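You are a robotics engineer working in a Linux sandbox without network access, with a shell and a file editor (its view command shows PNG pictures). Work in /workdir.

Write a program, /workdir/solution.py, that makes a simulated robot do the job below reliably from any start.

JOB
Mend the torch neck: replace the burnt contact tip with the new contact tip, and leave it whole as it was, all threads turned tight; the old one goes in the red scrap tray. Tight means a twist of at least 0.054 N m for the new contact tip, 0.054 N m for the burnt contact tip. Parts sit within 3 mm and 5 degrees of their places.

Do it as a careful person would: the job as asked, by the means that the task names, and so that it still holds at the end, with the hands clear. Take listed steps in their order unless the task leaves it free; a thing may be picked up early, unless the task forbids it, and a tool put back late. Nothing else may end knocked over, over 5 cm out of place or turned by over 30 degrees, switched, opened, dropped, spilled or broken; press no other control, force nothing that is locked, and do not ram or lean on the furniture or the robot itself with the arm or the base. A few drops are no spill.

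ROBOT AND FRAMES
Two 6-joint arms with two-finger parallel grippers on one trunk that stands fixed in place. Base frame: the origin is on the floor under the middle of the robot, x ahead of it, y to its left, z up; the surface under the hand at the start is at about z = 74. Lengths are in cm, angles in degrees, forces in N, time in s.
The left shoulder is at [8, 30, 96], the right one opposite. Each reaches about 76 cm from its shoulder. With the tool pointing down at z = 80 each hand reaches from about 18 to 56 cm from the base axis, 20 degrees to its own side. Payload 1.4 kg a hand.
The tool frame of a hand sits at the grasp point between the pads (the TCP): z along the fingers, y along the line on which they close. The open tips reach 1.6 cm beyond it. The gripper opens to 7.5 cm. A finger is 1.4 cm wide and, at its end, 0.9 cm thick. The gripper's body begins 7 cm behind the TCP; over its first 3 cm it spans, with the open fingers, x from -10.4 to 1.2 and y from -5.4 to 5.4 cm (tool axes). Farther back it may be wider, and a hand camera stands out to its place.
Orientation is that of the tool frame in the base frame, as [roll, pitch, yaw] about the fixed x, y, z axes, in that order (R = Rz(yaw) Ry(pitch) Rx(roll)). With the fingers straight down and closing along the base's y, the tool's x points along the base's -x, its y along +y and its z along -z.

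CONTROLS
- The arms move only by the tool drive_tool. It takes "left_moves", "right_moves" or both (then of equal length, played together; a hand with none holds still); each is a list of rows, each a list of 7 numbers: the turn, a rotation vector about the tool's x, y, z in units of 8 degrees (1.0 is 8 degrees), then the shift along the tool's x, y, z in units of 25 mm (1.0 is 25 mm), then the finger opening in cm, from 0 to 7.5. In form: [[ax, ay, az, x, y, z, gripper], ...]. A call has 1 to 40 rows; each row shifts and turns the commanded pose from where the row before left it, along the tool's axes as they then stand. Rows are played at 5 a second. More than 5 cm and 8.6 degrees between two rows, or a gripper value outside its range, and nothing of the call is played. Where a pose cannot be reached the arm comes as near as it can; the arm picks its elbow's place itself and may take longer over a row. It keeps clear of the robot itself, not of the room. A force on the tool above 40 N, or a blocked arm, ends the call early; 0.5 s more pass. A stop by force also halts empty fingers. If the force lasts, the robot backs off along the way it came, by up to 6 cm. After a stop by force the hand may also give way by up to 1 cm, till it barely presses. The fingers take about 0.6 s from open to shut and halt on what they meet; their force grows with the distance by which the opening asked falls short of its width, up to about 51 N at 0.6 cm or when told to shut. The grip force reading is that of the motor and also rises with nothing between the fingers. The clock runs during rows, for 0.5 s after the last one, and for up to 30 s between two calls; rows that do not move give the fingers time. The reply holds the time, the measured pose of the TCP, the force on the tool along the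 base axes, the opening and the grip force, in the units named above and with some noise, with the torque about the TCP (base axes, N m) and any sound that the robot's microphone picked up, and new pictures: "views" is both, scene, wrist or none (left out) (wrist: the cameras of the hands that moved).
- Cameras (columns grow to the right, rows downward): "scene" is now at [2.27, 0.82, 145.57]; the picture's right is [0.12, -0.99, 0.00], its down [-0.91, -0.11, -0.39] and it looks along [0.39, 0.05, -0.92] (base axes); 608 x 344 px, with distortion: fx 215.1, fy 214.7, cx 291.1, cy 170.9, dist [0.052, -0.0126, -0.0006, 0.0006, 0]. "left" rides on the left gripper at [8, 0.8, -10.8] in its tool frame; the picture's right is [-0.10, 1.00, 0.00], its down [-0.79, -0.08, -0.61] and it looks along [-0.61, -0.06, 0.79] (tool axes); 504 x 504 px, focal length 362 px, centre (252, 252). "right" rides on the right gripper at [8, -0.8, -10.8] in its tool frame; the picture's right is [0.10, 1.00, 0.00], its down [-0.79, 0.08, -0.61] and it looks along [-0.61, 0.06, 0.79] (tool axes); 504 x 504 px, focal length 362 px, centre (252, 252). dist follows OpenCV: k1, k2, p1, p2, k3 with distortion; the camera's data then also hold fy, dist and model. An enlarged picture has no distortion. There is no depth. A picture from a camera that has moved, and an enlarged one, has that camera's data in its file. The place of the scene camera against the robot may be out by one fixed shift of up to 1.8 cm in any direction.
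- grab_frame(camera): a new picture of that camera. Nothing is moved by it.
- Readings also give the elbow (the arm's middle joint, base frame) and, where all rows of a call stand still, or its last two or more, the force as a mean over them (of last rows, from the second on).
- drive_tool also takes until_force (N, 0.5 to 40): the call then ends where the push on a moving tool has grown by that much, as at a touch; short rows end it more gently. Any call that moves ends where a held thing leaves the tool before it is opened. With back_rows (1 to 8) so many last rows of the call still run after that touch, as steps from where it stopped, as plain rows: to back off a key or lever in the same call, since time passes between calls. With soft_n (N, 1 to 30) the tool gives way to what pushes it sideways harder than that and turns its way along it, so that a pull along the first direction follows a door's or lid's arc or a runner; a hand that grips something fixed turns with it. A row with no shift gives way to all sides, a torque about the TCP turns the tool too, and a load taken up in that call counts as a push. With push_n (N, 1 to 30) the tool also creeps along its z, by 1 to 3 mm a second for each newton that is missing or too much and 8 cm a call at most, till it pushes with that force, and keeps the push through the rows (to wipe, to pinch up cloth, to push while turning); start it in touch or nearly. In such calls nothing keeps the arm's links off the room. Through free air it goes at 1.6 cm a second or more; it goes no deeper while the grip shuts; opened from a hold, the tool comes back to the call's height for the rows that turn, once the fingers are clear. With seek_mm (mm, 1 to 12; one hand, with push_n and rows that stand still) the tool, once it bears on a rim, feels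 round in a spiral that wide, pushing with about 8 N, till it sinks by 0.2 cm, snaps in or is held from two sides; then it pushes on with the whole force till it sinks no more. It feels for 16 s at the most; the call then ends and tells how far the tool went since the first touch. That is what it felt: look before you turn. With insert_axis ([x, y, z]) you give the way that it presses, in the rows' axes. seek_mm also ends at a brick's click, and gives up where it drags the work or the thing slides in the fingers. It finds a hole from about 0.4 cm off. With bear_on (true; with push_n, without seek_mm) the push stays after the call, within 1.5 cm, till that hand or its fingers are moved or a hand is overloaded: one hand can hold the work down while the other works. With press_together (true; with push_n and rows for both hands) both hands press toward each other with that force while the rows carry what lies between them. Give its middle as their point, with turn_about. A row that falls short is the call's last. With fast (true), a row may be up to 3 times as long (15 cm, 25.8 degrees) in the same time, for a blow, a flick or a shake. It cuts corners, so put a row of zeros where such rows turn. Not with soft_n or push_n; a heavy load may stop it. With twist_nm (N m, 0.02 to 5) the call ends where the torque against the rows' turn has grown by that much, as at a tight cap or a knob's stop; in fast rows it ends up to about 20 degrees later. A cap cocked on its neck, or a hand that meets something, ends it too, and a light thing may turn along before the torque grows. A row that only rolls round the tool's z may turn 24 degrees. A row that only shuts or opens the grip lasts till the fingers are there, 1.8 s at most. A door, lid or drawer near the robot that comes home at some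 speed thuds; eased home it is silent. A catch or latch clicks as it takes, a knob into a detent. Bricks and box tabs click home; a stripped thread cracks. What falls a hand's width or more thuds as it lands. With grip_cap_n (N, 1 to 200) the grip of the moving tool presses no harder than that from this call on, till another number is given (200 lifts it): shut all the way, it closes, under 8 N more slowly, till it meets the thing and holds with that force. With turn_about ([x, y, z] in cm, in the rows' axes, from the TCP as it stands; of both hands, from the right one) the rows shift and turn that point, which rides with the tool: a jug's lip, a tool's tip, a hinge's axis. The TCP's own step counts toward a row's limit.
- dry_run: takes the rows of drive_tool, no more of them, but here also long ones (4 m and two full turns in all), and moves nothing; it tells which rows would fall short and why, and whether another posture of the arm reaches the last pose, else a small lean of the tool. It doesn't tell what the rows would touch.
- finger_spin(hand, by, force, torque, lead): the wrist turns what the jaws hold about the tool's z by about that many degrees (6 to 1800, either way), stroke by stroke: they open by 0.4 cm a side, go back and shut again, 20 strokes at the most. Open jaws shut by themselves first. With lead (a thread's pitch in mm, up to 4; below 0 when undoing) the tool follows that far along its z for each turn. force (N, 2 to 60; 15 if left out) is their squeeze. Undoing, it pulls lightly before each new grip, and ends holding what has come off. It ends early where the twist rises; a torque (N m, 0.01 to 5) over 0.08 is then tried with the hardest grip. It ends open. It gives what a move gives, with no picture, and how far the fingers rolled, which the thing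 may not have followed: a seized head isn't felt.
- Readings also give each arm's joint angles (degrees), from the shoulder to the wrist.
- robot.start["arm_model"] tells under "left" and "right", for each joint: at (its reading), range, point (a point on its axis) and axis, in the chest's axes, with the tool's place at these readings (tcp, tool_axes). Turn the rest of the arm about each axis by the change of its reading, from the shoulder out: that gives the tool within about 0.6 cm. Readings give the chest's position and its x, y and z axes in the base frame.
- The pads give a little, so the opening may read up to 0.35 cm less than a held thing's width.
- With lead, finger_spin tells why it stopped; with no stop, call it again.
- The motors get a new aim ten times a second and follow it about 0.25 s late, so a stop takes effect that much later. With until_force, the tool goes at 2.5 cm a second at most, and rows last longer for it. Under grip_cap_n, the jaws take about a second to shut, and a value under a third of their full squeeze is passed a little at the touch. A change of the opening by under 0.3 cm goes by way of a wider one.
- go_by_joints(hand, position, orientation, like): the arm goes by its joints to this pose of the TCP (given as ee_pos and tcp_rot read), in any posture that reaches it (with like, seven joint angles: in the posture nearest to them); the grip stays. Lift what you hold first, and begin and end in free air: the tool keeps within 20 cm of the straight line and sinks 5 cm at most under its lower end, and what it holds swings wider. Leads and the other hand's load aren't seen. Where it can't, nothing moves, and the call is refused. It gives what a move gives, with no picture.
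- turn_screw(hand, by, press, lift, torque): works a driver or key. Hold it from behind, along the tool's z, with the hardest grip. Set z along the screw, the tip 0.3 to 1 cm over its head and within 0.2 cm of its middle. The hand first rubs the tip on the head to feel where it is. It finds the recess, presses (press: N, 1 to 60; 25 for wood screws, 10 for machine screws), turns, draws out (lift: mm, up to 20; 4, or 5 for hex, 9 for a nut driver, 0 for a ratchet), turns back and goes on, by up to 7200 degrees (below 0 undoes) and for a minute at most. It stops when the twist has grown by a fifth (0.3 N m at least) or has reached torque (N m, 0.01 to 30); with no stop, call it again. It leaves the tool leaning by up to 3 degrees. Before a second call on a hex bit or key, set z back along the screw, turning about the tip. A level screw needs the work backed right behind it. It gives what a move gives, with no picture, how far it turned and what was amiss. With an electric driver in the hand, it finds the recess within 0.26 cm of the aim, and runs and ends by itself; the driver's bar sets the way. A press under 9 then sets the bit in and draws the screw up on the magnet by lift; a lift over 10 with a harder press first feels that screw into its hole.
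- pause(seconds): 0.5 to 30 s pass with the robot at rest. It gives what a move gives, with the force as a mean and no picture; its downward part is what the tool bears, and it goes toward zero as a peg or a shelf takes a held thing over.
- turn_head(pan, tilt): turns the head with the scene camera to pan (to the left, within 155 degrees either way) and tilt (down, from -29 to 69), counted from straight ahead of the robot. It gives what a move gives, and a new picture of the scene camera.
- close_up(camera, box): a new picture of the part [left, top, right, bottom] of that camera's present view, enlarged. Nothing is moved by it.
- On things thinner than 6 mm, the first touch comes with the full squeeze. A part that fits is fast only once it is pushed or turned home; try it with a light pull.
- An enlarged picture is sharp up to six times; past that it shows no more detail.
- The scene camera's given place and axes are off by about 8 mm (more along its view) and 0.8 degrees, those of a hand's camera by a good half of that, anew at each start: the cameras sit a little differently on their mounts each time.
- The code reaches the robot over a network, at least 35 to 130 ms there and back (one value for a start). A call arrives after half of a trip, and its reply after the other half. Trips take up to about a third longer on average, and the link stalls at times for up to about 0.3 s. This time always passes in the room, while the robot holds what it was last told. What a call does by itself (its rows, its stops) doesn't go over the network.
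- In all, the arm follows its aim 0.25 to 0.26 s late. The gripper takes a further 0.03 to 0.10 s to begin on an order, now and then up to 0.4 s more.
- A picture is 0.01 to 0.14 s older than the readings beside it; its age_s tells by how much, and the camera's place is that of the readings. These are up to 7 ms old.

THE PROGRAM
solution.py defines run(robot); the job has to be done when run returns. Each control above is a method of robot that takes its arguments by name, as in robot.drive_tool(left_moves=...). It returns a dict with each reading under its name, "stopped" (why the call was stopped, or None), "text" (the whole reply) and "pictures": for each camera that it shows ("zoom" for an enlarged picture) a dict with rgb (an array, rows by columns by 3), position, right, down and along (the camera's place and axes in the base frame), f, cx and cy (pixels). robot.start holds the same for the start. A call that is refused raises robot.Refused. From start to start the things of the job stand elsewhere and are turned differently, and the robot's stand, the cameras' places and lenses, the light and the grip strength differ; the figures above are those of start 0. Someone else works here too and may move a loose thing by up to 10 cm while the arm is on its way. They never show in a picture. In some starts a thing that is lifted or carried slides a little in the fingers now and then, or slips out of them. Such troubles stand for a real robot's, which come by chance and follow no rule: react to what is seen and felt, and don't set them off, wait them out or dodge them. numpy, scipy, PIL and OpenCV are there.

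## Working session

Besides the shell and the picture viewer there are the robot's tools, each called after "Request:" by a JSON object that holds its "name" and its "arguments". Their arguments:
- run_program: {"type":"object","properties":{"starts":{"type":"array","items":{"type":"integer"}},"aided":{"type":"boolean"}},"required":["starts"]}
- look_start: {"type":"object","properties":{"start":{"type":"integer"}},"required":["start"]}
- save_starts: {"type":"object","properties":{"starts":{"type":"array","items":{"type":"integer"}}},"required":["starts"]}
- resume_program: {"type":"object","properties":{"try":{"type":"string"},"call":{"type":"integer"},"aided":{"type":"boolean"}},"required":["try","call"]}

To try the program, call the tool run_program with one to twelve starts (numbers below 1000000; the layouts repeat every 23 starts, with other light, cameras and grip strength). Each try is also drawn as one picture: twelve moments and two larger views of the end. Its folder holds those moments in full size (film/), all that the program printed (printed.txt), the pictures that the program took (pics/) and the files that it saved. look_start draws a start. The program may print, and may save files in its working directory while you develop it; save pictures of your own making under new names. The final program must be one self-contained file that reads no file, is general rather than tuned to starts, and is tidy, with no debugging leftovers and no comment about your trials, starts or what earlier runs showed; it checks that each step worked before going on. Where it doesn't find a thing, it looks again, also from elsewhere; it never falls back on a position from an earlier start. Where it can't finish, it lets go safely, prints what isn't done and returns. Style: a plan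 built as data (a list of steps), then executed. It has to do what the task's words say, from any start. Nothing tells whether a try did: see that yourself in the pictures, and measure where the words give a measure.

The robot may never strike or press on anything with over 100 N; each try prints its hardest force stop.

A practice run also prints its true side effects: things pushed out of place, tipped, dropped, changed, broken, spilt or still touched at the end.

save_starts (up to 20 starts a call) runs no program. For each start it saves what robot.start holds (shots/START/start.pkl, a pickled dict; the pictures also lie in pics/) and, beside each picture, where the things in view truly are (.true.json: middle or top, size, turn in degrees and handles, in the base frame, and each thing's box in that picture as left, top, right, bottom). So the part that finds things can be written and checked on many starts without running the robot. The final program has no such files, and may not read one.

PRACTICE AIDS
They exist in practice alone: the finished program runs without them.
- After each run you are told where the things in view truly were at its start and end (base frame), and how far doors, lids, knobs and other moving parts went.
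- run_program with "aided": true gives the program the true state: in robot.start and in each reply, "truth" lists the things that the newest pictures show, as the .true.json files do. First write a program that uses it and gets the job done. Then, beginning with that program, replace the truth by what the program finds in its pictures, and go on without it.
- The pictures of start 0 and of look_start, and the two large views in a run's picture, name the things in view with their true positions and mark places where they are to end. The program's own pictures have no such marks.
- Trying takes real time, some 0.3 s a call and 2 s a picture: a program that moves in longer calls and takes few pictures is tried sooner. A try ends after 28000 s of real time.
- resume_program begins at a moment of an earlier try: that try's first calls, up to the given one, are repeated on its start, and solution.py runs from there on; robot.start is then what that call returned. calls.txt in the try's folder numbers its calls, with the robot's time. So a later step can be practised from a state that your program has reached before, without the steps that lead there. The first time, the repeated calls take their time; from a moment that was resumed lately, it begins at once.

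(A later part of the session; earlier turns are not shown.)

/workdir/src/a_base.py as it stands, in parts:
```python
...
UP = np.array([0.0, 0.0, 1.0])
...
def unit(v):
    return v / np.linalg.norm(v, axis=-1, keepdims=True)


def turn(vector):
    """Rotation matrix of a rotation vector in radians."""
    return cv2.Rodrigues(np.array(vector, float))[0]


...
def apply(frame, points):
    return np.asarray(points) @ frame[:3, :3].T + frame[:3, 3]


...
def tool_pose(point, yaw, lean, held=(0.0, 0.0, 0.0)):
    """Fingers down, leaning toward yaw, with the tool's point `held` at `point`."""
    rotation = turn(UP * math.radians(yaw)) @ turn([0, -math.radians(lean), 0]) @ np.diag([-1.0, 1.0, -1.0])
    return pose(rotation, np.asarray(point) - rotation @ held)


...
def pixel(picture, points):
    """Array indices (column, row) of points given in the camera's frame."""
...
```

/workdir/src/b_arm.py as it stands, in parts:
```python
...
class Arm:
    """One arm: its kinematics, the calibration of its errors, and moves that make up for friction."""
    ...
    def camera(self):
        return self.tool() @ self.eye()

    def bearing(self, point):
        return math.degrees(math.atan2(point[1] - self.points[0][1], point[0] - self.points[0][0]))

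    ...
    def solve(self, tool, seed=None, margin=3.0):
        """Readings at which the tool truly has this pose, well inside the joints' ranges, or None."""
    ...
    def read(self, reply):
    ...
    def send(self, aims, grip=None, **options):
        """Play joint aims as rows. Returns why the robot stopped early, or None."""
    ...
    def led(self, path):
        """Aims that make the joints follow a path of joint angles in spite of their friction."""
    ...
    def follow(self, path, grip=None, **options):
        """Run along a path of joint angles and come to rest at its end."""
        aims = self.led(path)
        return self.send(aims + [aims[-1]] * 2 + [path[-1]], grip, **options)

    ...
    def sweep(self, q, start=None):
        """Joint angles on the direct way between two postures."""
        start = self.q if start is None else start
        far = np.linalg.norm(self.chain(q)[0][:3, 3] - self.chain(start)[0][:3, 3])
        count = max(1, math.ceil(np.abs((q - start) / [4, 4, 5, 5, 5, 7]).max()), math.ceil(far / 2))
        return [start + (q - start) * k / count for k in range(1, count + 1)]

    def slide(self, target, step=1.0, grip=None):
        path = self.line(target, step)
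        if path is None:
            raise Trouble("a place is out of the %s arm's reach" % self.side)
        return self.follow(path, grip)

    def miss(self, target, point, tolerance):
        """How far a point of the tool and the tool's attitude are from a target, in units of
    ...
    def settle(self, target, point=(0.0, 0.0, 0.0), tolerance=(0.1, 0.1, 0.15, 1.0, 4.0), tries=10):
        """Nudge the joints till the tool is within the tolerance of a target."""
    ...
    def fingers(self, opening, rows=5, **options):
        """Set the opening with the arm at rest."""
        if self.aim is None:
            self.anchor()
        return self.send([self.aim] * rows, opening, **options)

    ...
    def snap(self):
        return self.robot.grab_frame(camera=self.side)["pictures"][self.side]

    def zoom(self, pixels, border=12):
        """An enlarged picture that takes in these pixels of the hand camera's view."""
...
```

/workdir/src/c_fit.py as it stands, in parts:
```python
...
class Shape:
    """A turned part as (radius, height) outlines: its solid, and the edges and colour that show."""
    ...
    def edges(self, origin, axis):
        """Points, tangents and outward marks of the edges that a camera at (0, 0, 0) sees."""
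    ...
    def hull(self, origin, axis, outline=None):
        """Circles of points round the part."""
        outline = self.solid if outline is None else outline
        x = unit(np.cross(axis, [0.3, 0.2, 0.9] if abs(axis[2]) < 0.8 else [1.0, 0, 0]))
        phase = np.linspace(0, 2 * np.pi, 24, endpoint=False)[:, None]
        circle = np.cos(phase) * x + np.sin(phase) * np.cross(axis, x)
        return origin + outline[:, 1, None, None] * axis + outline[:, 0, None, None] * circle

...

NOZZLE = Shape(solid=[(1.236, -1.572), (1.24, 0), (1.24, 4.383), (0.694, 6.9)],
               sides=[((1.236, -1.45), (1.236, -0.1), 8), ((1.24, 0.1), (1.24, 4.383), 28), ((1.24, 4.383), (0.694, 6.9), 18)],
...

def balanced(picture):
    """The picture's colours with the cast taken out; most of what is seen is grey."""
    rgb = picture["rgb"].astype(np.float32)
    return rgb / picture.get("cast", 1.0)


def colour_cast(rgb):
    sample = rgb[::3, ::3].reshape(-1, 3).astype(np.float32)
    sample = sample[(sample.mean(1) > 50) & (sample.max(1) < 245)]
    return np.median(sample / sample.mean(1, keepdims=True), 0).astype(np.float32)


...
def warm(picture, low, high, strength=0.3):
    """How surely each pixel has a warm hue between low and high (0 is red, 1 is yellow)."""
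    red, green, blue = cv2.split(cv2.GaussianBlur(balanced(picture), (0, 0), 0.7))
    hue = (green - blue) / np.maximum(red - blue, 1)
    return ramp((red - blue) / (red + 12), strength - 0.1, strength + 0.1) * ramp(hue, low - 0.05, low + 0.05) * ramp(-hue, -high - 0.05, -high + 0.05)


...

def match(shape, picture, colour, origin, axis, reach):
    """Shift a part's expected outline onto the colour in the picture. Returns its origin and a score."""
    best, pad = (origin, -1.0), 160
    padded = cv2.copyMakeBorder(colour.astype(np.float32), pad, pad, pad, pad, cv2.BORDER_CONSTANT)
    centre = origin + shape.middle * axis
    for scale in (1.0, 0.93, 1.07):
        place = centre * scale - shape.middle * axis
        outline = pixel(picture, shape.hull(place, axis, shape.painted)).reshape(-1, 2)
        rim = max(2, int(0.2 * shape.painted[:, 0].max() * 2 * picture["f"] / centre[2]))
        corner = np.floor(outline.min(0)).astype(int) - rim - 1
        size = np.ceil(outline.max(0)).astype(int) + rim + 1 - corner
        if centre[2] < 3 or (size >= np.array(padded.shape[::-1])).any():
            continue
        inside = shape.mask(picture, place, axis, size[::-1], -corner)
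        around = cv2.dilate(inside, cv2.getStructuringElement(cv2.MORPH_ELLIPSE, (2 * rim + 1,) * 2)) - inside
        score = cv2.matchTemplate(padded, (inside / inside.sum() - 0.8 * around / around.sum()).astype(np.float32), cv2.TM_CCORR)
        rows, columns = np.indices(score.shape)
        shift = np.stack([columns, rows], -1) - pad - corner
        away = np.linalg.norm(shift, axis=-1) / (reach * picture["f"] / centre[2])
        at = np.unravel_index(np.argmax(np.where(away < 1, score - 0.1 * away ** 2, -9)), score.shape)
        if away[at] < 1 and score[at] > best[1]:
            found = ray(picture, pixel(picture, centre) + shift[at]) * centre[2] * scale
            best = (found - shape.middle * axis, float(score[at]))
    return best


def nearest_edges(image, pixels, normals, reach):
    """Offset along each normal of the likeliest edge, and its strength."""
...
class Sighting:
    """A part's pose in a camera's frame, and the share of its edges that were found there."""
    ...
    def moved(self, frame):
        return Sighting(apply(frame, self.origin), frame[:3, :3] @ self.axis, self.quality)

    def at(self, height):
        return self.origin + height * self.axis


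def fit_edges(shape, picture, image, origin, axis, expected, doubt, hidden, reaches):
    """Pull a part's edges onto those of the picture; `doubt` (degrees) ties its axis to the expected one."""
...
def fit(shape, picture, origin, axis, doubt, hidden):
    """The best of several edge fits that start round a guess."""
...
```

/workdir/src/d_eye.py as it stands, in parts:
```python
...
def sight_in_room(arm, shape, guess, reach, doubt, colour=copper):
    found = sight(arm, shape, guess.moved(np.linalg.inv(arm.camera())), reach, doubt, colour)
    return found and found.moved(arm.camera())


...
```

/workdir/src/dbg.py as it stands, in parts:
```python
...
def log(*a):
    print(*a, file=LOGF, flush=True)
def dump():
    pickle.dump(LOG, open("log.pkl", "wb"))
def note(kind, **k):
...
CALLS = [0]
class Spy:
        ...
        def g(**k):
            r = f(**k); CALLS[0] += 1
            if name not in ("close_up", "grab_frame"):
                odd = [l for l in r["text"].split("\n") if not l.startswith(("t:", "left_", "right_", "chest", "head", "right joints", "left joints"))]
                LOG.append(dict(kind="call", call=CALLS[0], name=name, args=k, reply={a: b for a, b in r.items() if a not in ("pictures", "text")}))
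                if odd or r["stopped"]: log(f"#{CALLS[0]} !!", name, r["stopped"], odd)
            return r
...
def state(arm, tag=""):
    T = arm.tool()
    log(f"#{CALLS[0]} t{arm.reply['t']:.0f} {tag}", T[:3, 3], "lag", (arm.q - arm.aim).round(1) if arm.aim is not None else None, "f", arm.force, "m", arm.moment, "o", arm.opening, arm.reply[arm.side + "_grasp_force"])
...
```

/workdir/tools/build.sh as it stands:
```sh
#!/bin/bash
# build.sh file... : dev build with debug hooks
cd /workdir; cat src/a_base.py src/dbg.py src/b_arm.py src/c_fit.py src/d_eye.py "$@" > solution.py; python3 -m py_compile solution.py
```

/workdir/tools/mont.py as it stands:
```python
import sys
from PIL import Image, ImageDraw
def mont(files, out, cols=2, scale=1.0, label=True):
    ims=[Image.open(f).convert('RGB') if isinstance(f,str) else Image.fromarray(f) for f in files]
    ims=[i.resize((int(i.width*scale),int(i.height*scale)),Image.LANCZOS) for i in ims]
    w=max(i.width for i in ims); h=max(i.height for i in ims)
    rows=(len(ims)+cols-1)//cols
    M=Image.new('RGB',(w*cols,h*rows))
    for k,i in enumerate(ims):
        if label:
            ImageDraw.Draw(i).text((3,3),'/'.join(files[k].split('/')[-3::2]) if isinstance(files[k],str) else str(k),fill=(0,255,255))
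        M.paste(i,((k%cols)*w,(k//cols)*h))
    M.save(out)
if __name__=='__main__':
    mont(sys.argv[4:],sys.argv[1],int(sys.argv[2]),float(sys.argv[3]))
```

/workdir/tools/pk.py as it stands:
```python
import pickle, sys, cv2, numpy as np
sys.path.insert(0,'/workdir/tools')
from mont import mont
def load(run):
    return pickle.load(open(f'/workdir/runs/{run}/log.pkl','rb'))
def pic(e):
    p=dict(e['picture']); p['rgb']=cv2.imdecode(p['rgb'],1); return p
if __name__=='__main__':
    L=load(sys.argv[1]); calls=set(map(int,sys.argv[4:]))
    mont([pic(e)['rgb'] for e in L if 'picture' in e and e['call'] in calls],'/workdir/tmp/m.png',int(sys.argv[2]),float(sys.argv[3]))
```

```bash
cd /workdir && python3 -c "
import json
for t in json.load(open('shots/6/pics/000_scene.true.json'))['things']: print(t)" | cut -c1-300
cat > tools/prof.py <<'E'
import sys; sys.path.insert(0,'/workdir/tools')
from pk import *
exec(open('/workdir/src/a_base.py').read()); exec(open('/workdir/src/c_fit.py').read())
np.set_printoptions(precision=3,suppress=True,linewidth=200)
def feat(p):
    red, green, blue = cv2.split(p["rgb"].astype(np.float32))
    return np.dstack([(red + green + blue) * 0.233, red - blue, (red + blue) / 2 - green])
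nohide=lambda pts: np.zeros(len(pts),bool)
def stepped(o,a,y,mid):
    c=o+mid*a; f=unit(np.cross(a,c)); a2=turn(y[3]*f+y[4]*np.cross(a,f))@a
    return c+y[:3]-mid*a2,a2
def bundle(mk,x,views,fix=(),its=4):
    """views: list of [picture, Sighting, hidden]"""
    x=np.array(x,float)
    for it in range(its):
        sh=mk(x); T=[]
        for v in views:
            p,s,hid=v; im=feat(p)
            v[1]=s=fit_edges(sh,p,im,s.origin,s.axis,s.axis,10,hid,[7,5,3,3] if it<2 else [3,2.5])
            pts,tan,seen=sh.edges(s.origin,s.axis); px=pixel(p,pts)
            seen&=(px>4).all(1)&(px<499).all(1)&~hid(pts)
            n=unit(pixel(p,pts+1e-3*tan)-px)[:,::-1]*[-1,1]
            off,st=nearest_edges(im,px,n,6 if it<2 else 3)
            T.append((px+n*off[:,None],n,seen*np.minimum(1,st/5)*(st>1.2)))
        def res(y):
            sh=mk(y[:len(x)]); out=[(y[:len(x)]-x)[list(fix)]*1e4,(y[:len(x)]-x)*3]
            for i,(v,(tg,n,w)) in enumerate(zip(views,T)):
                pts=sh.edges(*stepped(v[1].origin,v[1].axis,y[len(x)+5*i:][:5],sh.middle))[0]
                out.append(((pixel(v[0],pts)-tg)*n).sum(1)*w)
            return np.concatenate(out)
        y=least_squares(res,np.r_[x,np.zeros(5*len(views))],loss='cauchy',f_scale=.6,max_nfev=8,x_scale='jac').x
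        for i,v in enumerate(views): v[1]=Sighting(*stepped(v[1].origin,v[1].axis,y[len(x)+5*i:][:5],sh.middle),v[1].quality)
        x=y[:len(x)]; print(x,[round(v[1].quality,2) for v in views])
    return x
def draw(sh,p,s,hid=nohide,k=1.5):
    im=cv2.resize(p['rgb'],None,fx=k,fy=k,interpolation=cv2.INTER_CUBIC)
    pts,tan,seen=sh.edges(s.origin,s.axis); seen&=~hid(pts)
    for u in (pixel(p,pts[seen])+.5)*k-.5: cv2.circle(im,tuple((u*16).astype(int).tolist()),12,(0,255,0),-1,shift=4)
    return im
E
cat > tmp/p2.py <<'E'
exec(open('tools/prof.py').read())
L=load('011_start6');V=[e for e in L if e['kind']=='view']
def mk(x):
    rc,hb,rs,hs,rd,hd,hg,ht,rt,hc,rp,hp,rcc=x
    return Shape(solid=[(rc,hb),(rc,-.05),(rcc,0),(rs,0.001),(rs,hs),(rd,hd),(rd,ht),(rt,ht+.001),(rt,hc),(rp,hp)],
      sides=[((rc,hb+.1),(rc,-.1),12),((rs,.1),(rs,hs),10),((rs,hs),(rd,hd),3),((rd,hd+.1),(rd,ht-.1),16),((rt,ht+.1),(rt,hc),18),((rt,hc),(rp,hp),14)],
      rings=[(rc,hb,40),(rcc,0,40),(rs,0.002,40),(rd,hg,30),(rt,ht+.002,30),(rp,hp,24)],painted=[(rs,0),(rs,hs),(rd,hd),(rd,ht)],middle=2)
x=[1.236,-1.572,.9,1.1,.69,1.45,2.3,3.2,.59,5.1,.25,6.55,1.22]
views=[]
for e in V:
    p=pic(e);p['cast']=colour_cast(p['rgb']);g=Sighting(e['neck'],UP,0).moved(np.linalg.inv(e['camera']))
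    o,sc=match(mk(x),p,warm(p,.55,.9),g.origin,g.axis,.8)
    f=fit(mk(x),p,o,g.axis,3,nohide);print(sc,f.quality);views.append([p,f,nohide])
x=bundle(mk,x,views,fix=(0,))
for e,v in zip(V,views):
    w=v[1].moved(e['camera']);print(w.at(3)-e['neck']-3*UP,np.degrees(w.axis[:2]).round(1))
mont([draw(mk(x),*v) for v in views[:4]],'tmp/m.png',2,1)
E
python3 tmp/p2.py
```

```text
{'name': 'new contact tip', 'centre': [49.4, -21.4, 76.1], 'size': [1.2, 1.2, 4.2], 'yaw': 2.0, 'tilt': 0, 'foot_top_z': [74.0, 78.2], 'box': [354, 165, 359, 173]}
{'name': 'gas nozzle', 'centre': [44.9, -13.0, 87.9], 'size': [2.5, 2.5, 6.9], 'yaw': -90.0, 'tilt': 0, 'foot_top_z': [84.4, 91.3], 'box': [331, 150, 342, 170]}
{'name': 'red scrap tray', 'top': [34.4, 6.0, 74.4], 'size': [11.6, 7.6], 'yaw': 90.0}
{'name': 'yellow plug', 'centre': [37.0, 40.5, 74.7], 'size': [1.5, 1.5, 5.3], 'yaw': 0.0, 'tilt': 90, 'foot_top_z': [73.9, 75.6], 'box': [149, 206, 168, 212]}
{'name': 'blue plug', 'centre': [44.8, 40.1, 74.7], 'size': [1.5, 1.5, 5.3], 'yaw': 0.0, 'tilt': 90, 'foot_top_z': [73.9, 75.6], 'box': [157, 185, 175, 189]}
{'name': 'red plug', 'centre': [40.9, 42.7, 74.7], 'size': [1.5, 1.5, 5.3], 'yaw': 0.0, 'tilt': 90, 'foot_top_z': [73.9, 75.6], 'box': [146, 195, 164, 200]}
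{'name': 'black plug', 'centre': [33.1, 42.1, 74.7], 'size': [1.5, 1.5, 5.3], 'yaw': 0.0, 'tilt': 90, 'foot_top_z': [73.9, 75.6], 'box': [139, 219, 159, 225]}
{'name': 'green plug', 'centre': [29.2, 39.7, 74.7], 'size': [1.5, 1.5, 5.3], 'yaw': 0.0, 'tilt': 90, 'foot_top_z': [73.9, 75.6], 'box': [143, 232, 164, 237]}
{'name': 'red scrap tray', 'centre': [34.4, 6.0, 75.4], 'size': [13.0, 9.0, 2.8], 'yaw': -90.0, 'tilt': 0, 'foot_top_z': [74.0, 76.8], 'box': [248, 198, 294, 230]}
{'name': 'leaflet', 'centre': [74.3, -3.8, 87.3], 'size': [42.0, 19.3, 26.5], 'yaw': -74.0, 'tilt': 0, 'foot_top_z': [74.0, 100.5], 'box': [228, 33, 361, 151]}
0.7452479600906372 0.7492354890666899
0.9510242938995361 0.8120662346516816
0.9348001480102539 0.7725871176961623
0.8380274772644043 0.7407681383283544
0.7337140440940857 0.7504968165730862
0.7657344341278076 0.7435714034289387
0.7353783845901489 0.7310574651235858
[ 1.236 -1.606  0.908  1.078  0.69   1.507  2.286  3.17   0.588  5.12   0.237  6.607  1.236] [0.75, 0.81, 0.76, 0.74, 0.74, 0.74, 0.73]
[ 1.236 -1.611  0.909  1.081  0.69   1.518  2.287  3.162  0.588  5.118  0.236  6.609  1.237] [0.8, 0.82, 0.87, 0.83, 0.81, 0.78, 0.79]
[ 1.236 -1.61   0.909  1.07   0.69   1.526  2.29   3.156  0.588  5.118  0.236  6.606  1.236] [0.81, 0.84, 0.86, 0.83, 0.81, 0.8, 0.8]
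[ 1.236 -1.609  0.909  1.066  0.69   1.526  2.29   3.153  0.588  5.117  0.235  6.604  1.235] [0.81, 0.84, 0.85, 0.83, 0.81, 0.8, 0.81]
[0.007 0.019 0.063] [-0.5 -0.1]
[-0.276 -0.064  0.22 ] [-0.   0.5]
[-0.194  0.158  0.149] [0.5 1. ]
[-0.014 -0.05   0.052] [0.2 0.3]
[-0.006  0.079  0.06 ] [-0.6  0.1]
[-0.015  0.107  0.034] [-0.1 -0.3]
[-0.044 -0.042  0.039] [-0.5 -0.2]
```

View /workdir/tmp/m.png

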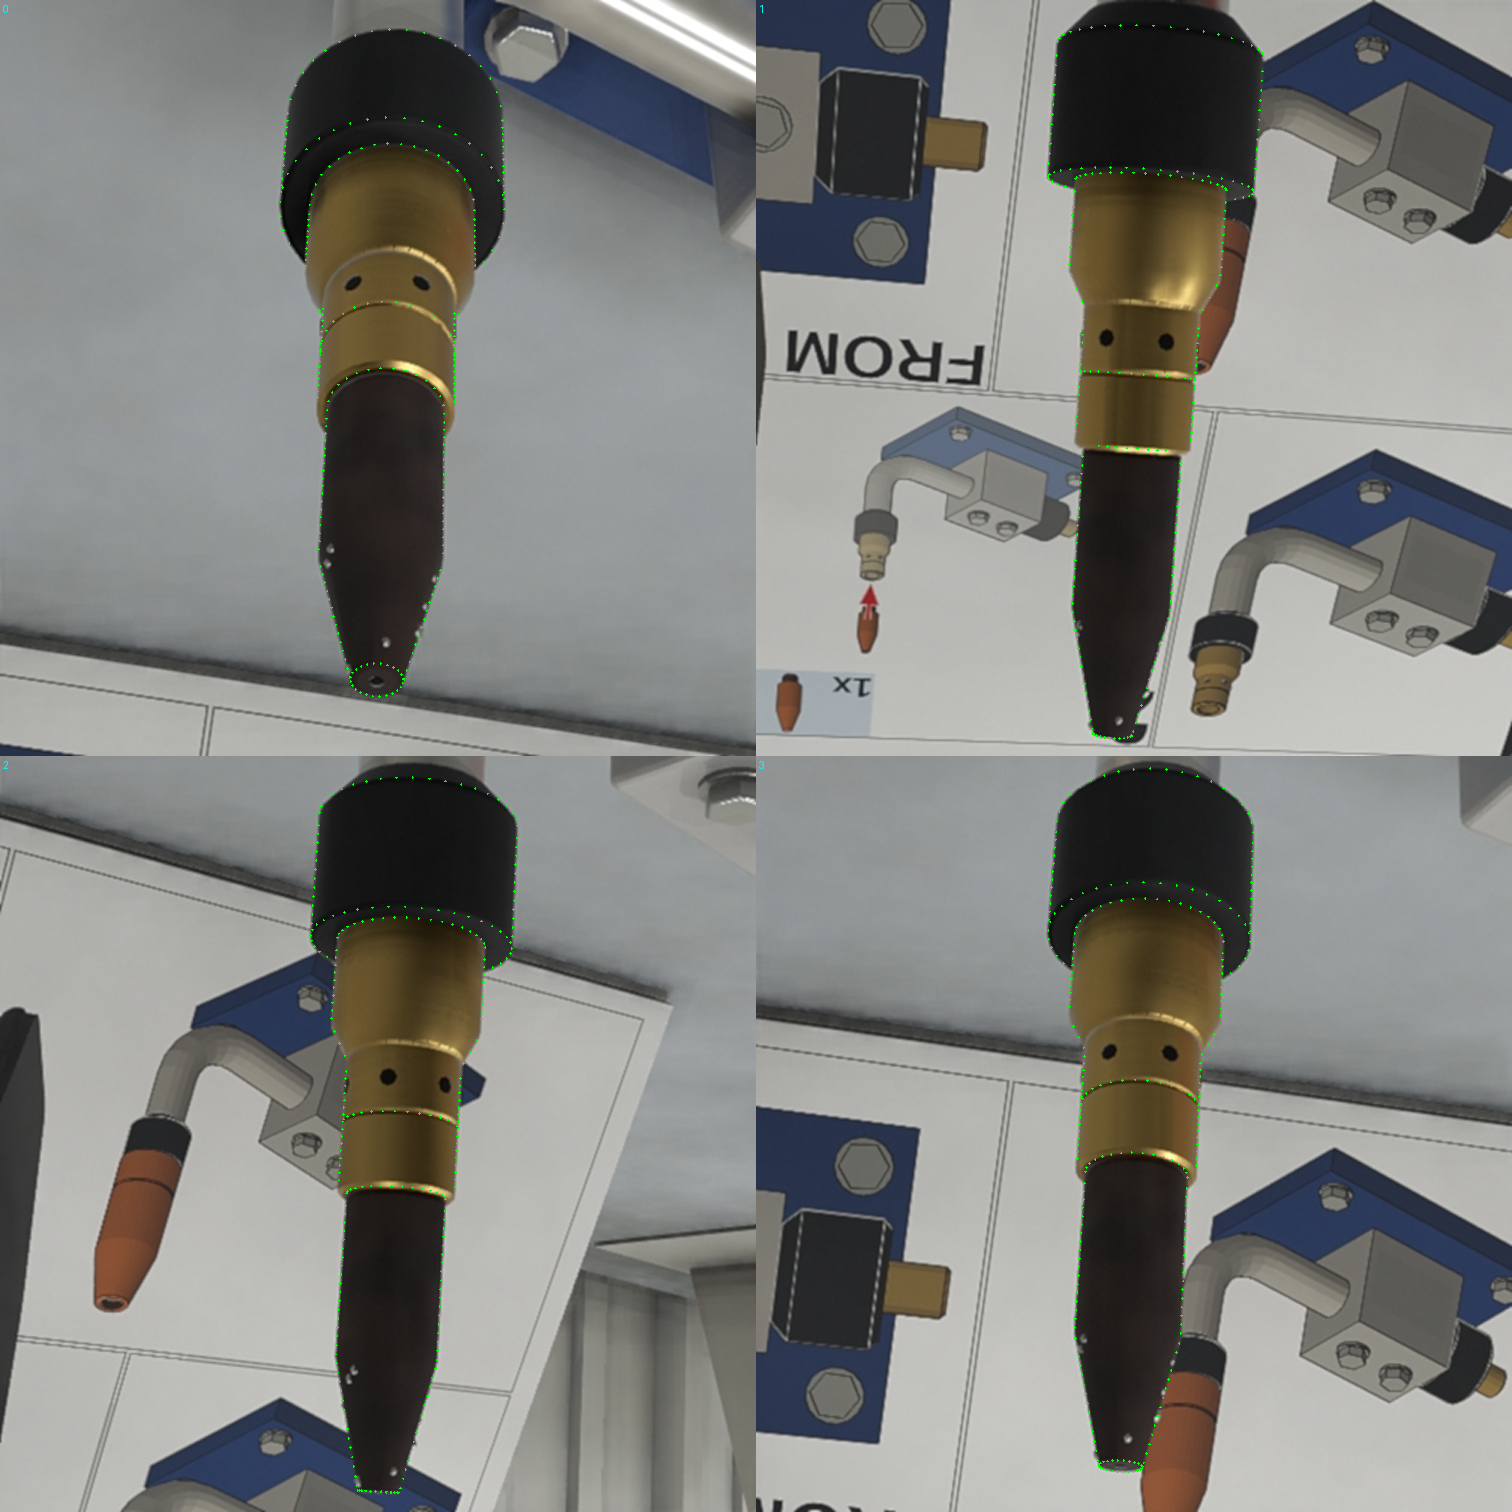

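```bash
cd /workdir && tail -5 runs/011_start6/calls.txt | cut -c1-200
cat > tools/off.py <<'E'
import pickle, json, sys, types
sys.path.insert(0,'/workdir/tools')
def start(n): return pickle.load(open(f'/workdir/shots/{n}/start.pkl','rb'))
def things(n):
    out={}
    import glob
    for f in sorted(glob.glob(f'/workdir/shots/{n}/pics/*.true.json')):
        for t in json.load(open(f))['things']:
            if 'centre' in t: out[t['name']]=t
    return out
def fake(n): return types.SimpleNamespace(start=start(n))
E
cat > tmp/r1.py <<'E'
exec(open('tools/off.py').read())
for f in 'a_base b_arm'.split(): exec(open(f'src/{f}.py').read())
np.set_printoptions(precision=1,suppress=True,linewidth=200)
print(Arm(fake(0),'left').limits.T)
for n in range(23):
    T=things(n);N=np.array(T['gas nozzle']['centre']);N[2]=84.4
    s=f"{n} N{N[:2]} tip{T.get('new contact tip',{}).get('centre',[0,0])[:2]} leaf{T['leaflet']['centre'][:2]},{T['leaflet']['yaw']} "
    side='right' if N[1]<0 else 'left'
    for side in (side,):
        arm=Arm(fake(n),side);az=arm.bearing(N)
        for lean in (0,8,15,22):
            ok=[d for d in range(-110,111,5) if arm.solve(tool_pose(N+4.4*UP,az+d,lean,(-.1,0,1.2))) is not None]
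            gaps=(np.diff(ok)>5).any() if ok else 0
            s+=f" | {lean}: "+(f"{ok[0]}..{ok[-1]}{'*' if gaps else ''}" if ok else '-')
    print(s)
E
python3 tmp/r1.py
```

```text
71 101.5 s close_up
72 105.8 s drive_tool
73 105.8 s close_up
74 108.6 s drive_tool
75 108.7 s close_up
[[-148.  -88.    2.  -88.    2. -118.]
 [ 173.  118.  175.   88.  178.  118.]]
0 N[44.9 -8. ] tip[52.5, -8.3] leaf[66.0, 0.5],-91.0  | 0: -110..110 | 8: -110..110 | 15: -110..110 | 22: -105..105
1 N[44.9 -3. ] tip[47.4, -21.2] leaf[63.6, -4.1],-89.0  | 0: -110..110* | 8: -110..110 | 15: -100..100 | 22: -95..95
2 N[44.9  7. ] tip[42.5, 1.4] leaf[71.8, 17.6],-71.0  | 0: -110..110* | 8: -110..110 | 15: -110..110 | 22: -100..105Traceback (most recent call last):
  File "/workdir/tmp/r1.py", line 7, in <module>
    s=f"{n} N{N[:2]} tip{T.get('new contact tip',{}).get('centre',[0,0])[:2]} leaf{T['leaflet']['centre'][:2]},{T['leaflet']['yaw']} "
                                                                                   ~^^^^^^^^^^^
KeyError: 'leaflet'
```

```bash
cd /workdir && sed -i "s/ leaf{T\['leaflet'\]\['centre'\]\[:2\]},{T\['leaflet'\]\['yaw'\]} / leaf{[(t['centre'][:2],t['yaw']) for k,t in T.items() if 'leaf' in k]} /" tmp/r1.py && python3 tmp/r1.py
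```

```text
[[-148.  -88.    2.  -88.    2. -118.]
 [ 173.  118.  175.   88.  178.  118.]]
0 N[44.9 -8. ] tip[52.5, -8.3] leaf[([66.0, 0.5], -91.0)]  | 0: -110..110 | 8: -110..110 | 15: -110..110 | 22: -105..105
1 N[44.9 -3. ] tip[47.4, -21.2] leaf[([63.6, -4.1], -89.0)]  | 0: -110..110* | 8: -110..110 | 15: -100..100 | 22: -95..95
2 N[44.9  7. ] tip[42.5, 1.4] leaf[([71.8, 17.6], -71.0)]  | 0: -110..110* | 8: -110..110 | 15: -110..110 | 22: -100..105
3 N[44.9  7. ] tip[0, 0] leaf[]  | 0: -110..110* | 8: -110..110 | 15: -110..110 | 22: -100..100
4 N[48.   1.3] tip[51.0, 7.6] leaf[([62.7, 32.5], -35.0)]  | 0: - | 8: - | 15: -55..55 | 22: -70..70
5 N[44.9 -3. ] tip[0, 0] leaf[([74.5, -5.0], -79.0)]  | 0: -110..110* | 8: -110..110 | 15: -100..100 | 22: -95..95
6 N[ 44.9 -13. ] tip[49.4, -21.4] leaf[([74.3, -3.8], -74.0)]  | 0: -110..110 | 8: -110..110 | 15: -110..110 | 22: -110..110
7 N[39.9 -3. ] tip[50.1, -2.1] leaf[([63.2, -3.0], -89.0)]  | 0: -110..110 | 8: -110..110 | 15: -110..110 | 22: -110..110
8 N[39.9  2. ] tip[38.5, -1.2] leaf[([67.0, 3.0], -71.0)]  | 0: -110..110 | 8: -110..110 | 15: -110..110 | 22: -110..110
9 N[44.9 -3. ] tip[43.5, -4.9] leaf[([73.2, -12.7], -96.0)]  | 0: -110..110* | 8: -110..110 | 15: -100..100 | 22: -95..95
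10 N[ 43.8 -12.7] tip[40.4, -13.8] leaf[([61.4, -24.8], -119.0)]  | 0: -110..110 | 8: -110..110 | 15: -110..110 | 22: -105..105
11 N[34.9  7. ] tip[29.6, -0.5] leaf[([65.6, 14.1], -92.0)]  | 0: -110..110 | 8: -110..110 | 15: -110..110 | 22: -105..105
12 N[39.9 -3. ] tip[27.2, 3.1] leaf[([65.5, -4.0], -69.0)]  | 0: -110..110 | 8: -110..110 | 15: -110..110 | 22: -110..110
13 N[39.9 -8. ] tip[34.3, -21.8] leaf[([73.9, -1.3], -97.0)]  | 0: -110..110 | 8: -110..110 | 15: -110..110 | 22: -105..105
14 N[39.9  2. ] tip[38.1, -5.4] leaf[([65.9, -5.8], -92.0)]  | 0: -110..110 | 8: -110..110 | 15: -110..110 | 22: -110..110
15 N[ 44.9 -13. ] tip[43.5, -17.8] leaf[([64.1, -1.1], -94.0)]  | 0: -110..110 | 8: -110..110 | 15: -110..110 | 22: -110..110
16 N[ 36.7 -12.7] tip[37.4, -17.4] leaf[([54.5, -41.0], -129.0)]  | 0: -110..110 | 8: -110..110 | 15: -110..110 | 22: -105..105
17 N[39.9  7. ] tip[44.8, 2.1] leaf[([63.3, -6.3], -76.0)]  | 0: -110..110 | 8: -110..110 | 15: -110..110 | 22: -105..105
18 N[44.9  2. ] tip[43.0, -13.3] leaf[([68.6, 2.4], -98.0)]  | 0: -110..110* | 8: -110..110 | 15: -95..95 | 22: -90..90
19 N[39.9  7. ] tip[45.5, 3.6] leaf[([61.8, 7.5], -82.0)]  | 0: -110..110 | 8: -110..110 | 15: -110..110 | 22: -105..105
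20 N[ 44.9 -13. ] tip[56.1, -24.9] leaf[([67.1, -0.2], -100.0)]  | 0: -110..110 | 8: -110..110 | 15: -110..110 | 22: -110..110
21 N[ 43.8 -12.7] tip[41.5, -17.8] leaf[([73.0, -27.6], -135.0)]  | 0: -110..110 | 8: -110..110 | 15: -110..110 | 22: -105..105
22 N[39.9 -3. ] tip[29.3, -5.8] leaf[([72.4, -4.1], -94.0)]  | 0: -110..110 | 8: -110..110 | 15: -110..110 | 22: -110..110
```

```bash
cd /workdir && python3 - <<'E'
s=open('src/c_fit.py').read()
old=s[s.index('NOZZLE = Shape('):s.index('def balanced')]
new='''NECK = Shape(solid=[(1.236, -1.6), (1.24, 0), (1.24, 4.383), (0.694, 6.9)],
             sides=[((1.236, -1.45), (1.236, -0.1), 8), ((1.24, 0.1), (1.24, 4.383), 28), ((1.24, 4.383), (0.694, 6.9), 18)],
             rings=[(0.694, 6.9, 40), (0.465, 6.9, 40), (1.24, 0, 40), (1.236, -1.59, 40), (1.24, 1.515, 40)],
             painted=[(1.24, 0), (1.24, 4.383), (0.694, 6.9)], middle=3.5)
NOZZLE = Shape(NECK.solid[1:], NECK.sides[1:], NECK.rings[:3] + NECK.rings[4:], NECK.painted, 3.5)
HOLDER = Shape(solid=[(1.236, -1.6), (1.236, 0), (0.909, 0.001), (0.909, 1.07), (0.69, 1.526), (0.69, 3.17)],
               sides=[((1.236, -1.5), (1.236, -0.1), 14), ((0.909, 0.1), (0.909, 1.07), 10), ((0.909, 1.07), (0.69, 1.526), 3),
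                      ((0.69, 1.6), (0.69, 3.1), 16)],
               rings=[(1.236, -1.6, 44), (1.236, 0, 30), (0.909, 0.002, 40), (0.69, 2.29, 30)],
               painted=[(0.909, 0), (0.909, 1.07), (0.69, 1.526), (0.69, 3.17)], middle=1.2)
TIP = Shape(solid=[(0.38, 0), (0.38, 0.799), (0.588, 0.8), (0.588, 2.72), (0.236, 4.2)],
            sides=[((0.588, 0.9), (0.588, 2.72), 20), ((0.588, 2.72), (0.236, 4.2), 16)],
            rings=[(0.588, 0.8, 48), (0.06, 4.2, 12), (0.236, 4.2, 24)],
            painted=[(0.38, 0), (0.38, 0.799), (0.6, 0.8), (0.6, 2.7), (0.25, 4.2)], middle=2.4)


'''
s=s.replace(old,new).replace('''def match(''','''def brass(picture):
    return warm(picture, 0.55, 0.9)


def match(''')
open('src/c_fit.py','w').write(s)
E
cat > tmp/res.py <<'E'

def resumed(robot,n,side,errors,call):
    spy=Spy(robot);now=robot.start
    spy.start=pickle.load(open(f'/workdir/shots/{n}/start.pkl','rb'));CALLS[0]=call
    arm=Arm(spy,side);arm.errors=np.array(errors)
    r=spy.pause(seconds=0.5);arm.read(r);arm.grip=7.5 if arm.opening>7 else 0
    arm.cast=colour_cast(arm.snap()['rgb'])
    return spy,arm
E6=[-0.03,0.26,0.5,2.02,1.86,-2.62,0.12,-0.08,-0.44,0.6,0.07,-0.16,0.15,0.06,-0.17]
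held=np.array([-0.1,0,1.2])
def run(robot):
    try: main(robot)
    finally: dump()
E
cat > tmp/e7.py <<'E'
def main(robot):
    robot,arm=resumed(robot,6,'right',E6,75)
    N=np.array([44.19,-13.72,84.39]);az=arm.bearing(N)
    def look(tag):
        s=sight_in_room(arm,HOLDER,Sighting(N,UP,0),0.8,2,brass)
        v=robot.start['pictures']['right']
        p=arm.zoom(pixel(v,apply(np.linalg.inv(arm.camera()),NECK.hull(N+.5*UP,UP).reshape(-1,3))),3)
        note('view',arm=arm,picture=p,neck=N)
        return s
    arm.follow(arm.sweep(arm.solve(tool_pose(N+8*UP,az-60,15,held))),3.0)
    arm.slide(tool_pose(N+4.3*UP,az-60,15,held),0.6);arm.settle(tool_pose(N+4.3*UP,az-60,15,held),held);state(arm,'at')
    look('a')
    h=4.3
    for k in range(7):
        arm.fingers(0,6);state(arm,'shut')
        q=arm.q;path=[]
        for d in range(5,121,5):
            q=arm.solve(tool_pose(N+(h+0.2*d/360)*UP,az-60+d,15,held),q);path.append(q)
        if k==0:
            for i in range(0,6):
                arm.send(arm.led(path[i:i+1]));state(arm,f'turn {i}')
            path=path[6:]
        arm.follow(path);state(arm,'turned');log('  miss',arm.miss(tool_pose(N+h*UP,az+60,15,held),held,(.1,.1,.1,1,1))[0])
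        arm.fingers(3.0,4);state(arm,'open');log('  miss',arm.miss(tool_pose(N+h*UP,az+60,15,held),held,(.1,.1,.1,1,1))[0])
        q=arm.q;path=[]
        for d in range(114,-1,-6):
            q=arm.solve(tool_pose(N+h*UP,az-60+d,15,held),q);path.append(q)
        arm.follow(path);state(arm,'back');log('  miss',arm.miss(tool_pose(N+h*UP,az-60,15,held),held,(.1,.1,.1,1,1))[0])
        arm.settle(tool_pose(N+h*UP,az-60,15,held),held)
        look('b')
E
tools/build.sh tmp/res.py tmp/e7.py
```

```text
(no output)
```

Request:
{"name": "resume_program", "arguments": {"try": "011_start6", "call": 75, "aided": true}}

```text
start 6: the program ran to its end; ended at 313 s after 114 calls; force stops 0; side effects: none; picture: runs/012_start6/film.png
truly, at the start (base frame, cm): new contact tip middle [49.4, -21.4, 76.1], turned 2.0 degrees; gas nozzle middle [44.9, -13.0, 87.9], turned -90.0 degrees; red scrap tray top [34.4, 6.0, 74.4], turned 90.0 degrees; yellow plug middle [37.0, 40.5, 74.7], turned 0.0 degrees; blue plug middle [44.8, 40.1, 74.7], turned 0.0 degrees; red plug middle [40.9, 42.7, 74.7], turned 0.0 degrees; black plug middle [33.1, 42.1, 74.7], turned 0.0 degrees; green plug middle [29.2, 39.7, 74.7], turned 0.0 degrees; red scrap tray middle [34.4, 6.0, 75.4], turned -90.0 degrees; leaflet middle [74.3, -3.8, 87.3], turned -74.0 degrees
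truly, at the end (base frame, cm): new contact tip middle [49.4, -21.4, 76.1], turned 2.0 degrees; gas nozzle middle [36.7, -19.3, 77.4], turned -90.0 degrees; burnt contact tip middle [44.9, -13.0, 89.2], turned 34.0 degrees; red scrap tray top [34.4, 6.0, 74.4], turned 90.0 degrees; yellow plug middle [37.0, 40.5, 74.7], turned 0.0 degrees; blue plug middle [44.8, 40.1, 74.7], turned 0.0 degrees; red plug middle [40.9, 42.7, 74.7], turned 0.0 degrees; black plug middle [33.1, 42.1, 74.7], turned 0.0 degrees; green plug middle [29.2, 39.7, 74.7], turned 0.0 degrees; red scrap tray middle [34.4, 6.0, 75.4], turned -90.0 degrees; leaflet middle [74.3, -3.8, 87.3], turned -74.0 degrees
```

```bash
cd /workdir && cut -c1-170 runs/012_start6/log.txt; python3 - <<'E'
import sys;sys.path.insert(0,'tools')
from pk import *
L=load('012_start6');mont([pic(e)['rgb'] for e in L if e['kind']=='view'],'tmp/m.png',4,0.8)
E
```

```text
#89 t128 at [ 43.9  -13.49  89.69] lag [ 0.  -0.  -0.   0.   0.  -0.1] f [ 0.5 -0.7 -0.3] m [-0.01 -0.03  0.  ] o 2.98 0.1
#90 t128 sight HOLDER q0.81 s0.75 room [ 44.14 -13.7   84.44] [-0.2 -0. ] tool [1.04 0.01 5.15] [-14.6  -0.6]
#91 view neck=[ 44.19 -13.72  84.39] opening=2.98 t=127.9
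#92 t131 shut [ 43.88 -13.51  89.66] lag [ 0.   0.   0.   0.1  0.  -0.2] f [-0.4 -0.4 -0.9] m [ 0.08 -0.07 -0.05] o 1.04 52.9
#93 t132 turn 0 [ 43.85 -13.49  89.78] lag [ 0.3  2.1 -1.4  1.7  1.3  1.9] f [2.8 1.5 0.5] m [-0.06  0.04 -0.13] o 1.04 53.0
#94 t132 turn 1 [ 43.86 -13.48  89.76] lag [-0.2  2.3 -1.7  1.9  1.3  2. ] f [2.8 1.7 1.1] m [ 0.01 -0.05 -0.12] o 1.04 52.7
#95 t133 turn 2 [ 43.84 -13.51  89.78] lag [ 0.3  1.9 -1.1  1.3  1.3  1.8] f [4.  2.6 0.3] m [-0.09  0.01 -0.1 ] o 1.04 52.9
#96 t134 turn 3 [ 43.81 -13.52  89.77] lag [-0.2  2.  -1.3  1.4  1.3  1.4] f [3.1 1.2 0.3] m [ 0.   -0.06 -0.05] o 1.04 53.2
#97 t135 turn 4 [ 43.83 -13.58  89.78] lag [ 0.3  2.  -1.2  1.3  1.3  1.6] f [3.  2.2 1.7] m [-0.11 -0.11 -0.05] o 1.04 52.9
#98 t136 turn 5 [ 43.82 -13.62  89.79] lag [-0.2  1.9 -1.1  1.2  1.3  1.3] f [ 3.5  0.7 -0.6] m [-0.06  0.06 -0.02] o 1.04 53.6
#99 t140 turned [ 44.17 -14.04  89.71] lag [ 0.   0.3  0.  -0.2  0.2 -0.1] f [ 0.4  0.8 -0.5] m [-0.09 -0.1  -0.05] o 1.04 53.0
  miss [ 0.81  0.19  1.14  0.25  0.05 -0.27]
#100 t142 open [ 44.18 -14.04  89.72] lag [ 0.   0.3 -0.1 -0.2  0.2 -0.1] f [ 0.  -0.1 -1.1] m [ 0.01  0.   -0.01] o 3.04 0.1
  miss [ 0.87  0.3   1.05  0.25  0.05 -0.27]
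#101 t147 back [ 43.87 -13.89  89.58] lag [-0.2  0.5 -0.3  0.5  0.  -0.2] f [-0.4 -1.7 -0.2] m [-0.01 -0.06  0.02] o 3.04 0.0
  miss [ 2.48  3.43  2.45  0.37 -0.73  0.33]
#105 t151 sight HOLDER q0.83 s0.75 room [ 44.16 -13.72  84.43] [-0.2 -0.1] tool [0.9  0.01 5.24] [-14.   -0.1]
#106 view neck=[ 44.19 -13.72  84.39] opening=3.04 t=151.3
#107 t154 shut [ 43.81 -13.48  89.72] lag [-0.   0.2 -0.1  0.1 -0.1 -0.3] f [-1.4 -0.5  0.6] m [0.01 0.01 0.03] o 0.99 52.4
#108 t161 turned [ 44.12 -14.08  89.76] lag [-0.1  0.1  0.1 -0.1  0.3 -0. ] f [-0.5 -0.4  0.7] m [-0.08 -0.17  0.  ] o 0.99 53.0
  miss [ 0.33 -0.25  0.63  0.35  0.04 -0.18]
#109 t162 open [ 44.13 -14.08  89.77] lag [-0.1  0.2  0.  -0.1  0.3 -0. ] f [ 0.2  0.4 -0.2] m [-0.01  0.02  0.02] o 2.96 0.1
  miss [ 0.34 -0.15  0.53  0.35  0.04 -0.18]
#110 t167 back [ 43.86 -13.95  89.6 ] lag [-0.2  0.2  0.2  0.2  0.  -0.2] f [-1.   0.1 -0.6] m [-0.02 -0.03 -0.02] o 2.96 0.0
  miss [ 2.77  3.92  2.28  0.29 -0.53  0.38]
#114 t172 sight HOLDER q0.82 s0.75 room [ 44.19 -13.76  84.42] [-0.2 -0.1] tool [ 0.84 -0.04  5.29] [-14.  -0.]
#115 view neck=[ 44.19 -13.72  84.39] opening=2.96 t=171.6
#116 t174 shut [ 43.79 -13.5   89.76] lag [-0.2  0.1  0.   0.2 -0.2 -0.1] f [-2.3 -0.7  0.2] m [ 0.02 -0.05  0.  ] o 0.98 52.7
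#117 t180 turned [ 44.15 -14.22  89.79] lag [-0.2  0.3 -0.2  0.3  0.2 -0.3] f [-2.8  0.1  0.8] m [-0.11 -0.19 -0.06] o 1.02 52.9
  miss [-0.99  0.13  0.31  0.32 -0.16 -0.23]
#118 t182 open [ 44.16 -14.22  89.81] lag [-0.2  0.3 -0.2  0.3  0.2 -0.2] f [ 0.4  0.2 -0.1] m [-0.02 -0.01 -0.01] o 3.04 0.2
  miss [-0.98  0.24  0.11  0.32 -0.16 -0.13]
#119 t187 back [ 43.95 -13.98  89.62] lag [-0.4  0.4 -0.2  0.4 -0.1 -0.2] f [ 1.  -0.2  0.6] m [-0.01  0.   -0.03] o 3.04 0.1
  miss [ 3.63  3.61  2.1   0.22 -0.6   0.48]
#124 t193 sight HOLDER q0.82 s0.74 room [ 44.14 -13.64  84.4 ] [-0.2 -0.1] tool [1.1  0.07 5.42] [-14.2   0.1]
#125 view neck=[ 44.19 -13.72  84.39] opening=3.04 t=192.9
#126 t196 shut [ 43.88 -13.51  89.91] lag [-0.1 -0.1 -0.  -0.1  0.  -0.4] f [-0.8  0.2  0.2] m [-0.06  0.    0.01] o 1.03 53.0
#127 t202 turned [ 44.16 -14.08  89.94] lag [-0.1  0.  -0.2  0.1 -0.4  0.1] f [-2.5  1.   0.3] m [-0.14  0.03 -0.02] o 1.03 53.6
  miss [ 0.57  0.09 -1.21 -0.38 -0.13  0.17]
#128 t204 open [ 44.18 -14.11  89.96] lag [-0.2 -0.1 -0.1 -0.  -0.3  0.2] f [-0.5  0.2  0.7] m [-0.01  0.03 -0.01] o 3.08 0.2
  miss [ 0.3   0.36 -1.4  -0.37 -0.03  0.3 ]
#129 t209 back [ 43.96 -13.97  89.68] lag [-0.4  0.4 -0.3  0.5 -0.1 -0.3] f [-0.1 -1.   0.4] m [-0.01 -0.01  0.01] o 3.08 0.0
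  miss [ 3.65  3.46  1.5   0.22 -0.61  0.38]
#140 t223 sight HOLDER q0.82 s0.74 room [ 44.22 -13.82  84.4 ] [-0.2 -0.1] tool [1.   0.01 5.21] [-14.4  -0.3]
#141 view neck=[ 44.19 -13.72  84.39] opening=3.08 t=222.6
#142 t226 shut [ 43.92 -13.63  89.7 ] lag [-0.3  0.   0.   0.1  0.  -0.1] f [-1.1 -0.1  0.8] m [ 0.07 -0.11 -0.02] o 0.97 52.8
#143 t232 turned [ 44.19 -14.08  89.77] lag [-0.2  0.6 -0.7  0.5  0.1 -0.1] f [-0.3  0.9 -0.3] m [-0.21 -0.17 -0.06] o 0.98 52.8
  miss [ 0.43  0.35  0.51  0.29 -0.35 -0.19]
#144 t233 open [ 44.19 -14.08  89.77] lag [-0.2  0.6 -0.6  0.5  0.  -0.1] f [-0.9  0.1 -1. ] m [0.   0.02 0.  ] o 3.0 0.2
  miss [ 0.46  0.34  0.52  0.19 -0.33 -0.19]
#145 t238 back [ 44.05 -14.12  89.68] lag [-0.6  0.6 -0.6  0.6 -0.1 -0.6] f [ 0.5  0.2 -0.6] m [0.02 0.01 0.01] o 3.0 0.0
  miss [ 5.35  4.15  1.49  0.28 -0.69  0.31]
#156 t252 sight HOLDER q0.79 s0.74 room [ 44.18 -13.79  84.41] [-0.6  0.2] tool [1.16 0.08 5.19] [-13.9  -0.5]
#157 view neck=[ 44.19 -13.72  84.39] opening=3.0 t=252.3
#158 t255 shut [ 44.   -13.72  89.73] lag [-0.5  0.  -0.  -0.  -0.  -0.1] f [-1.4 -0.5 -0.1] m [ 0.   -0.01 -0.01] o 1.06 52.6
#159 t261 turned [ 44.18 -13.94  89.75] lag [-0.1  0.7 -0.8  0.4 -0.1  0.1] f [-2.4  0.7 -0.9] m [-0.11 -0.16 -0.05] o 1.06 52.5
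  miss [ 1.84  0.09  0.73  0.08 -0.4  -0.11]
#160 t263 open [ 44.17 -13.95  89.77] lag [-0.1  0.6 -0.7  0.4 -0.1  0.2] f [-1.3 -0.7 -1.1] m [-0.02 -0.03 -0.02] o 3.05 0.1
  miss [ 1.73  0.    0.53  0.09 -0.4  -0.01]
#161 t268 back [ 44.13 -14.05  89.65] lag [-0.5  0.7 -0.7  0.5  0.  -0.3] f [-0.5 -0.1 -0.1] m [-0.02  0.   -0.04] o 3.05 0.1
  miss [ 5.61  3.09  1.7   0.28 -0.53  0.58]
#172 t282 sight HOLDER q0.83 s0.74 room [ 44.18 -13.82  84.41] [-0.1 -0.1] tool [1.22 0.09 5.41] [-14.3  -0.5]
#173 view neck=[ 44.19 -13.72  84.39] opening=3.05 t=281.9
#174 t285 shut [ 44.04 -13.71  89.97] lag [-0.4 -0.   0.  -0.1 -0.1 -0.1] f [ 0.6  1.  -0.1] m [-0.02 -0.02 -0.04] o 0.96 52.8
#175 t291 turned [ 44.23 -13.94  89.99] lag [-0.2  0.8 -1.5  1.2 -0.2 -0.2] f [1.  1.7 1.9] m [-0.15 -0.2  -0.03] o 0.97 53.6
  miss [ 1.93  0.57 -1.67  0.06 -0.51 -0.34]
#176 t293 open [ 44.19 -14.07  89.92] lag [-0.3  0.8 -1.3  1.2 -0.1 -0.2] f [2.4 1.9 1. ] m [-0.02  0.08  0.  ] o 3.03 0.1
  miss [ 0.58  0.28 -0.99  0.14 -0.62 -0.17]
#177 t298 back [ 44.24 -14.17  89.66] lag [-0.7  0.6 -0.5  0.3  0.  -0.4] f [-0.1 -0.1 -0.1] m [-0.05  0.   -0.03] o 3.03 0.0
  miss [ 7.2   3.32  1.65  0.2  -0.33  0.73]
#188 t312 sight HOLDER q0.81 s0.74 room [ 44.2  -13.83  84.41] [-0.7  0.3] tool [1.28 0.16 5.15] [-14.1  -0.8]
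#189 view neck=[ 44.19 -13.72  84.39] opening=3.03 t=311.6
```

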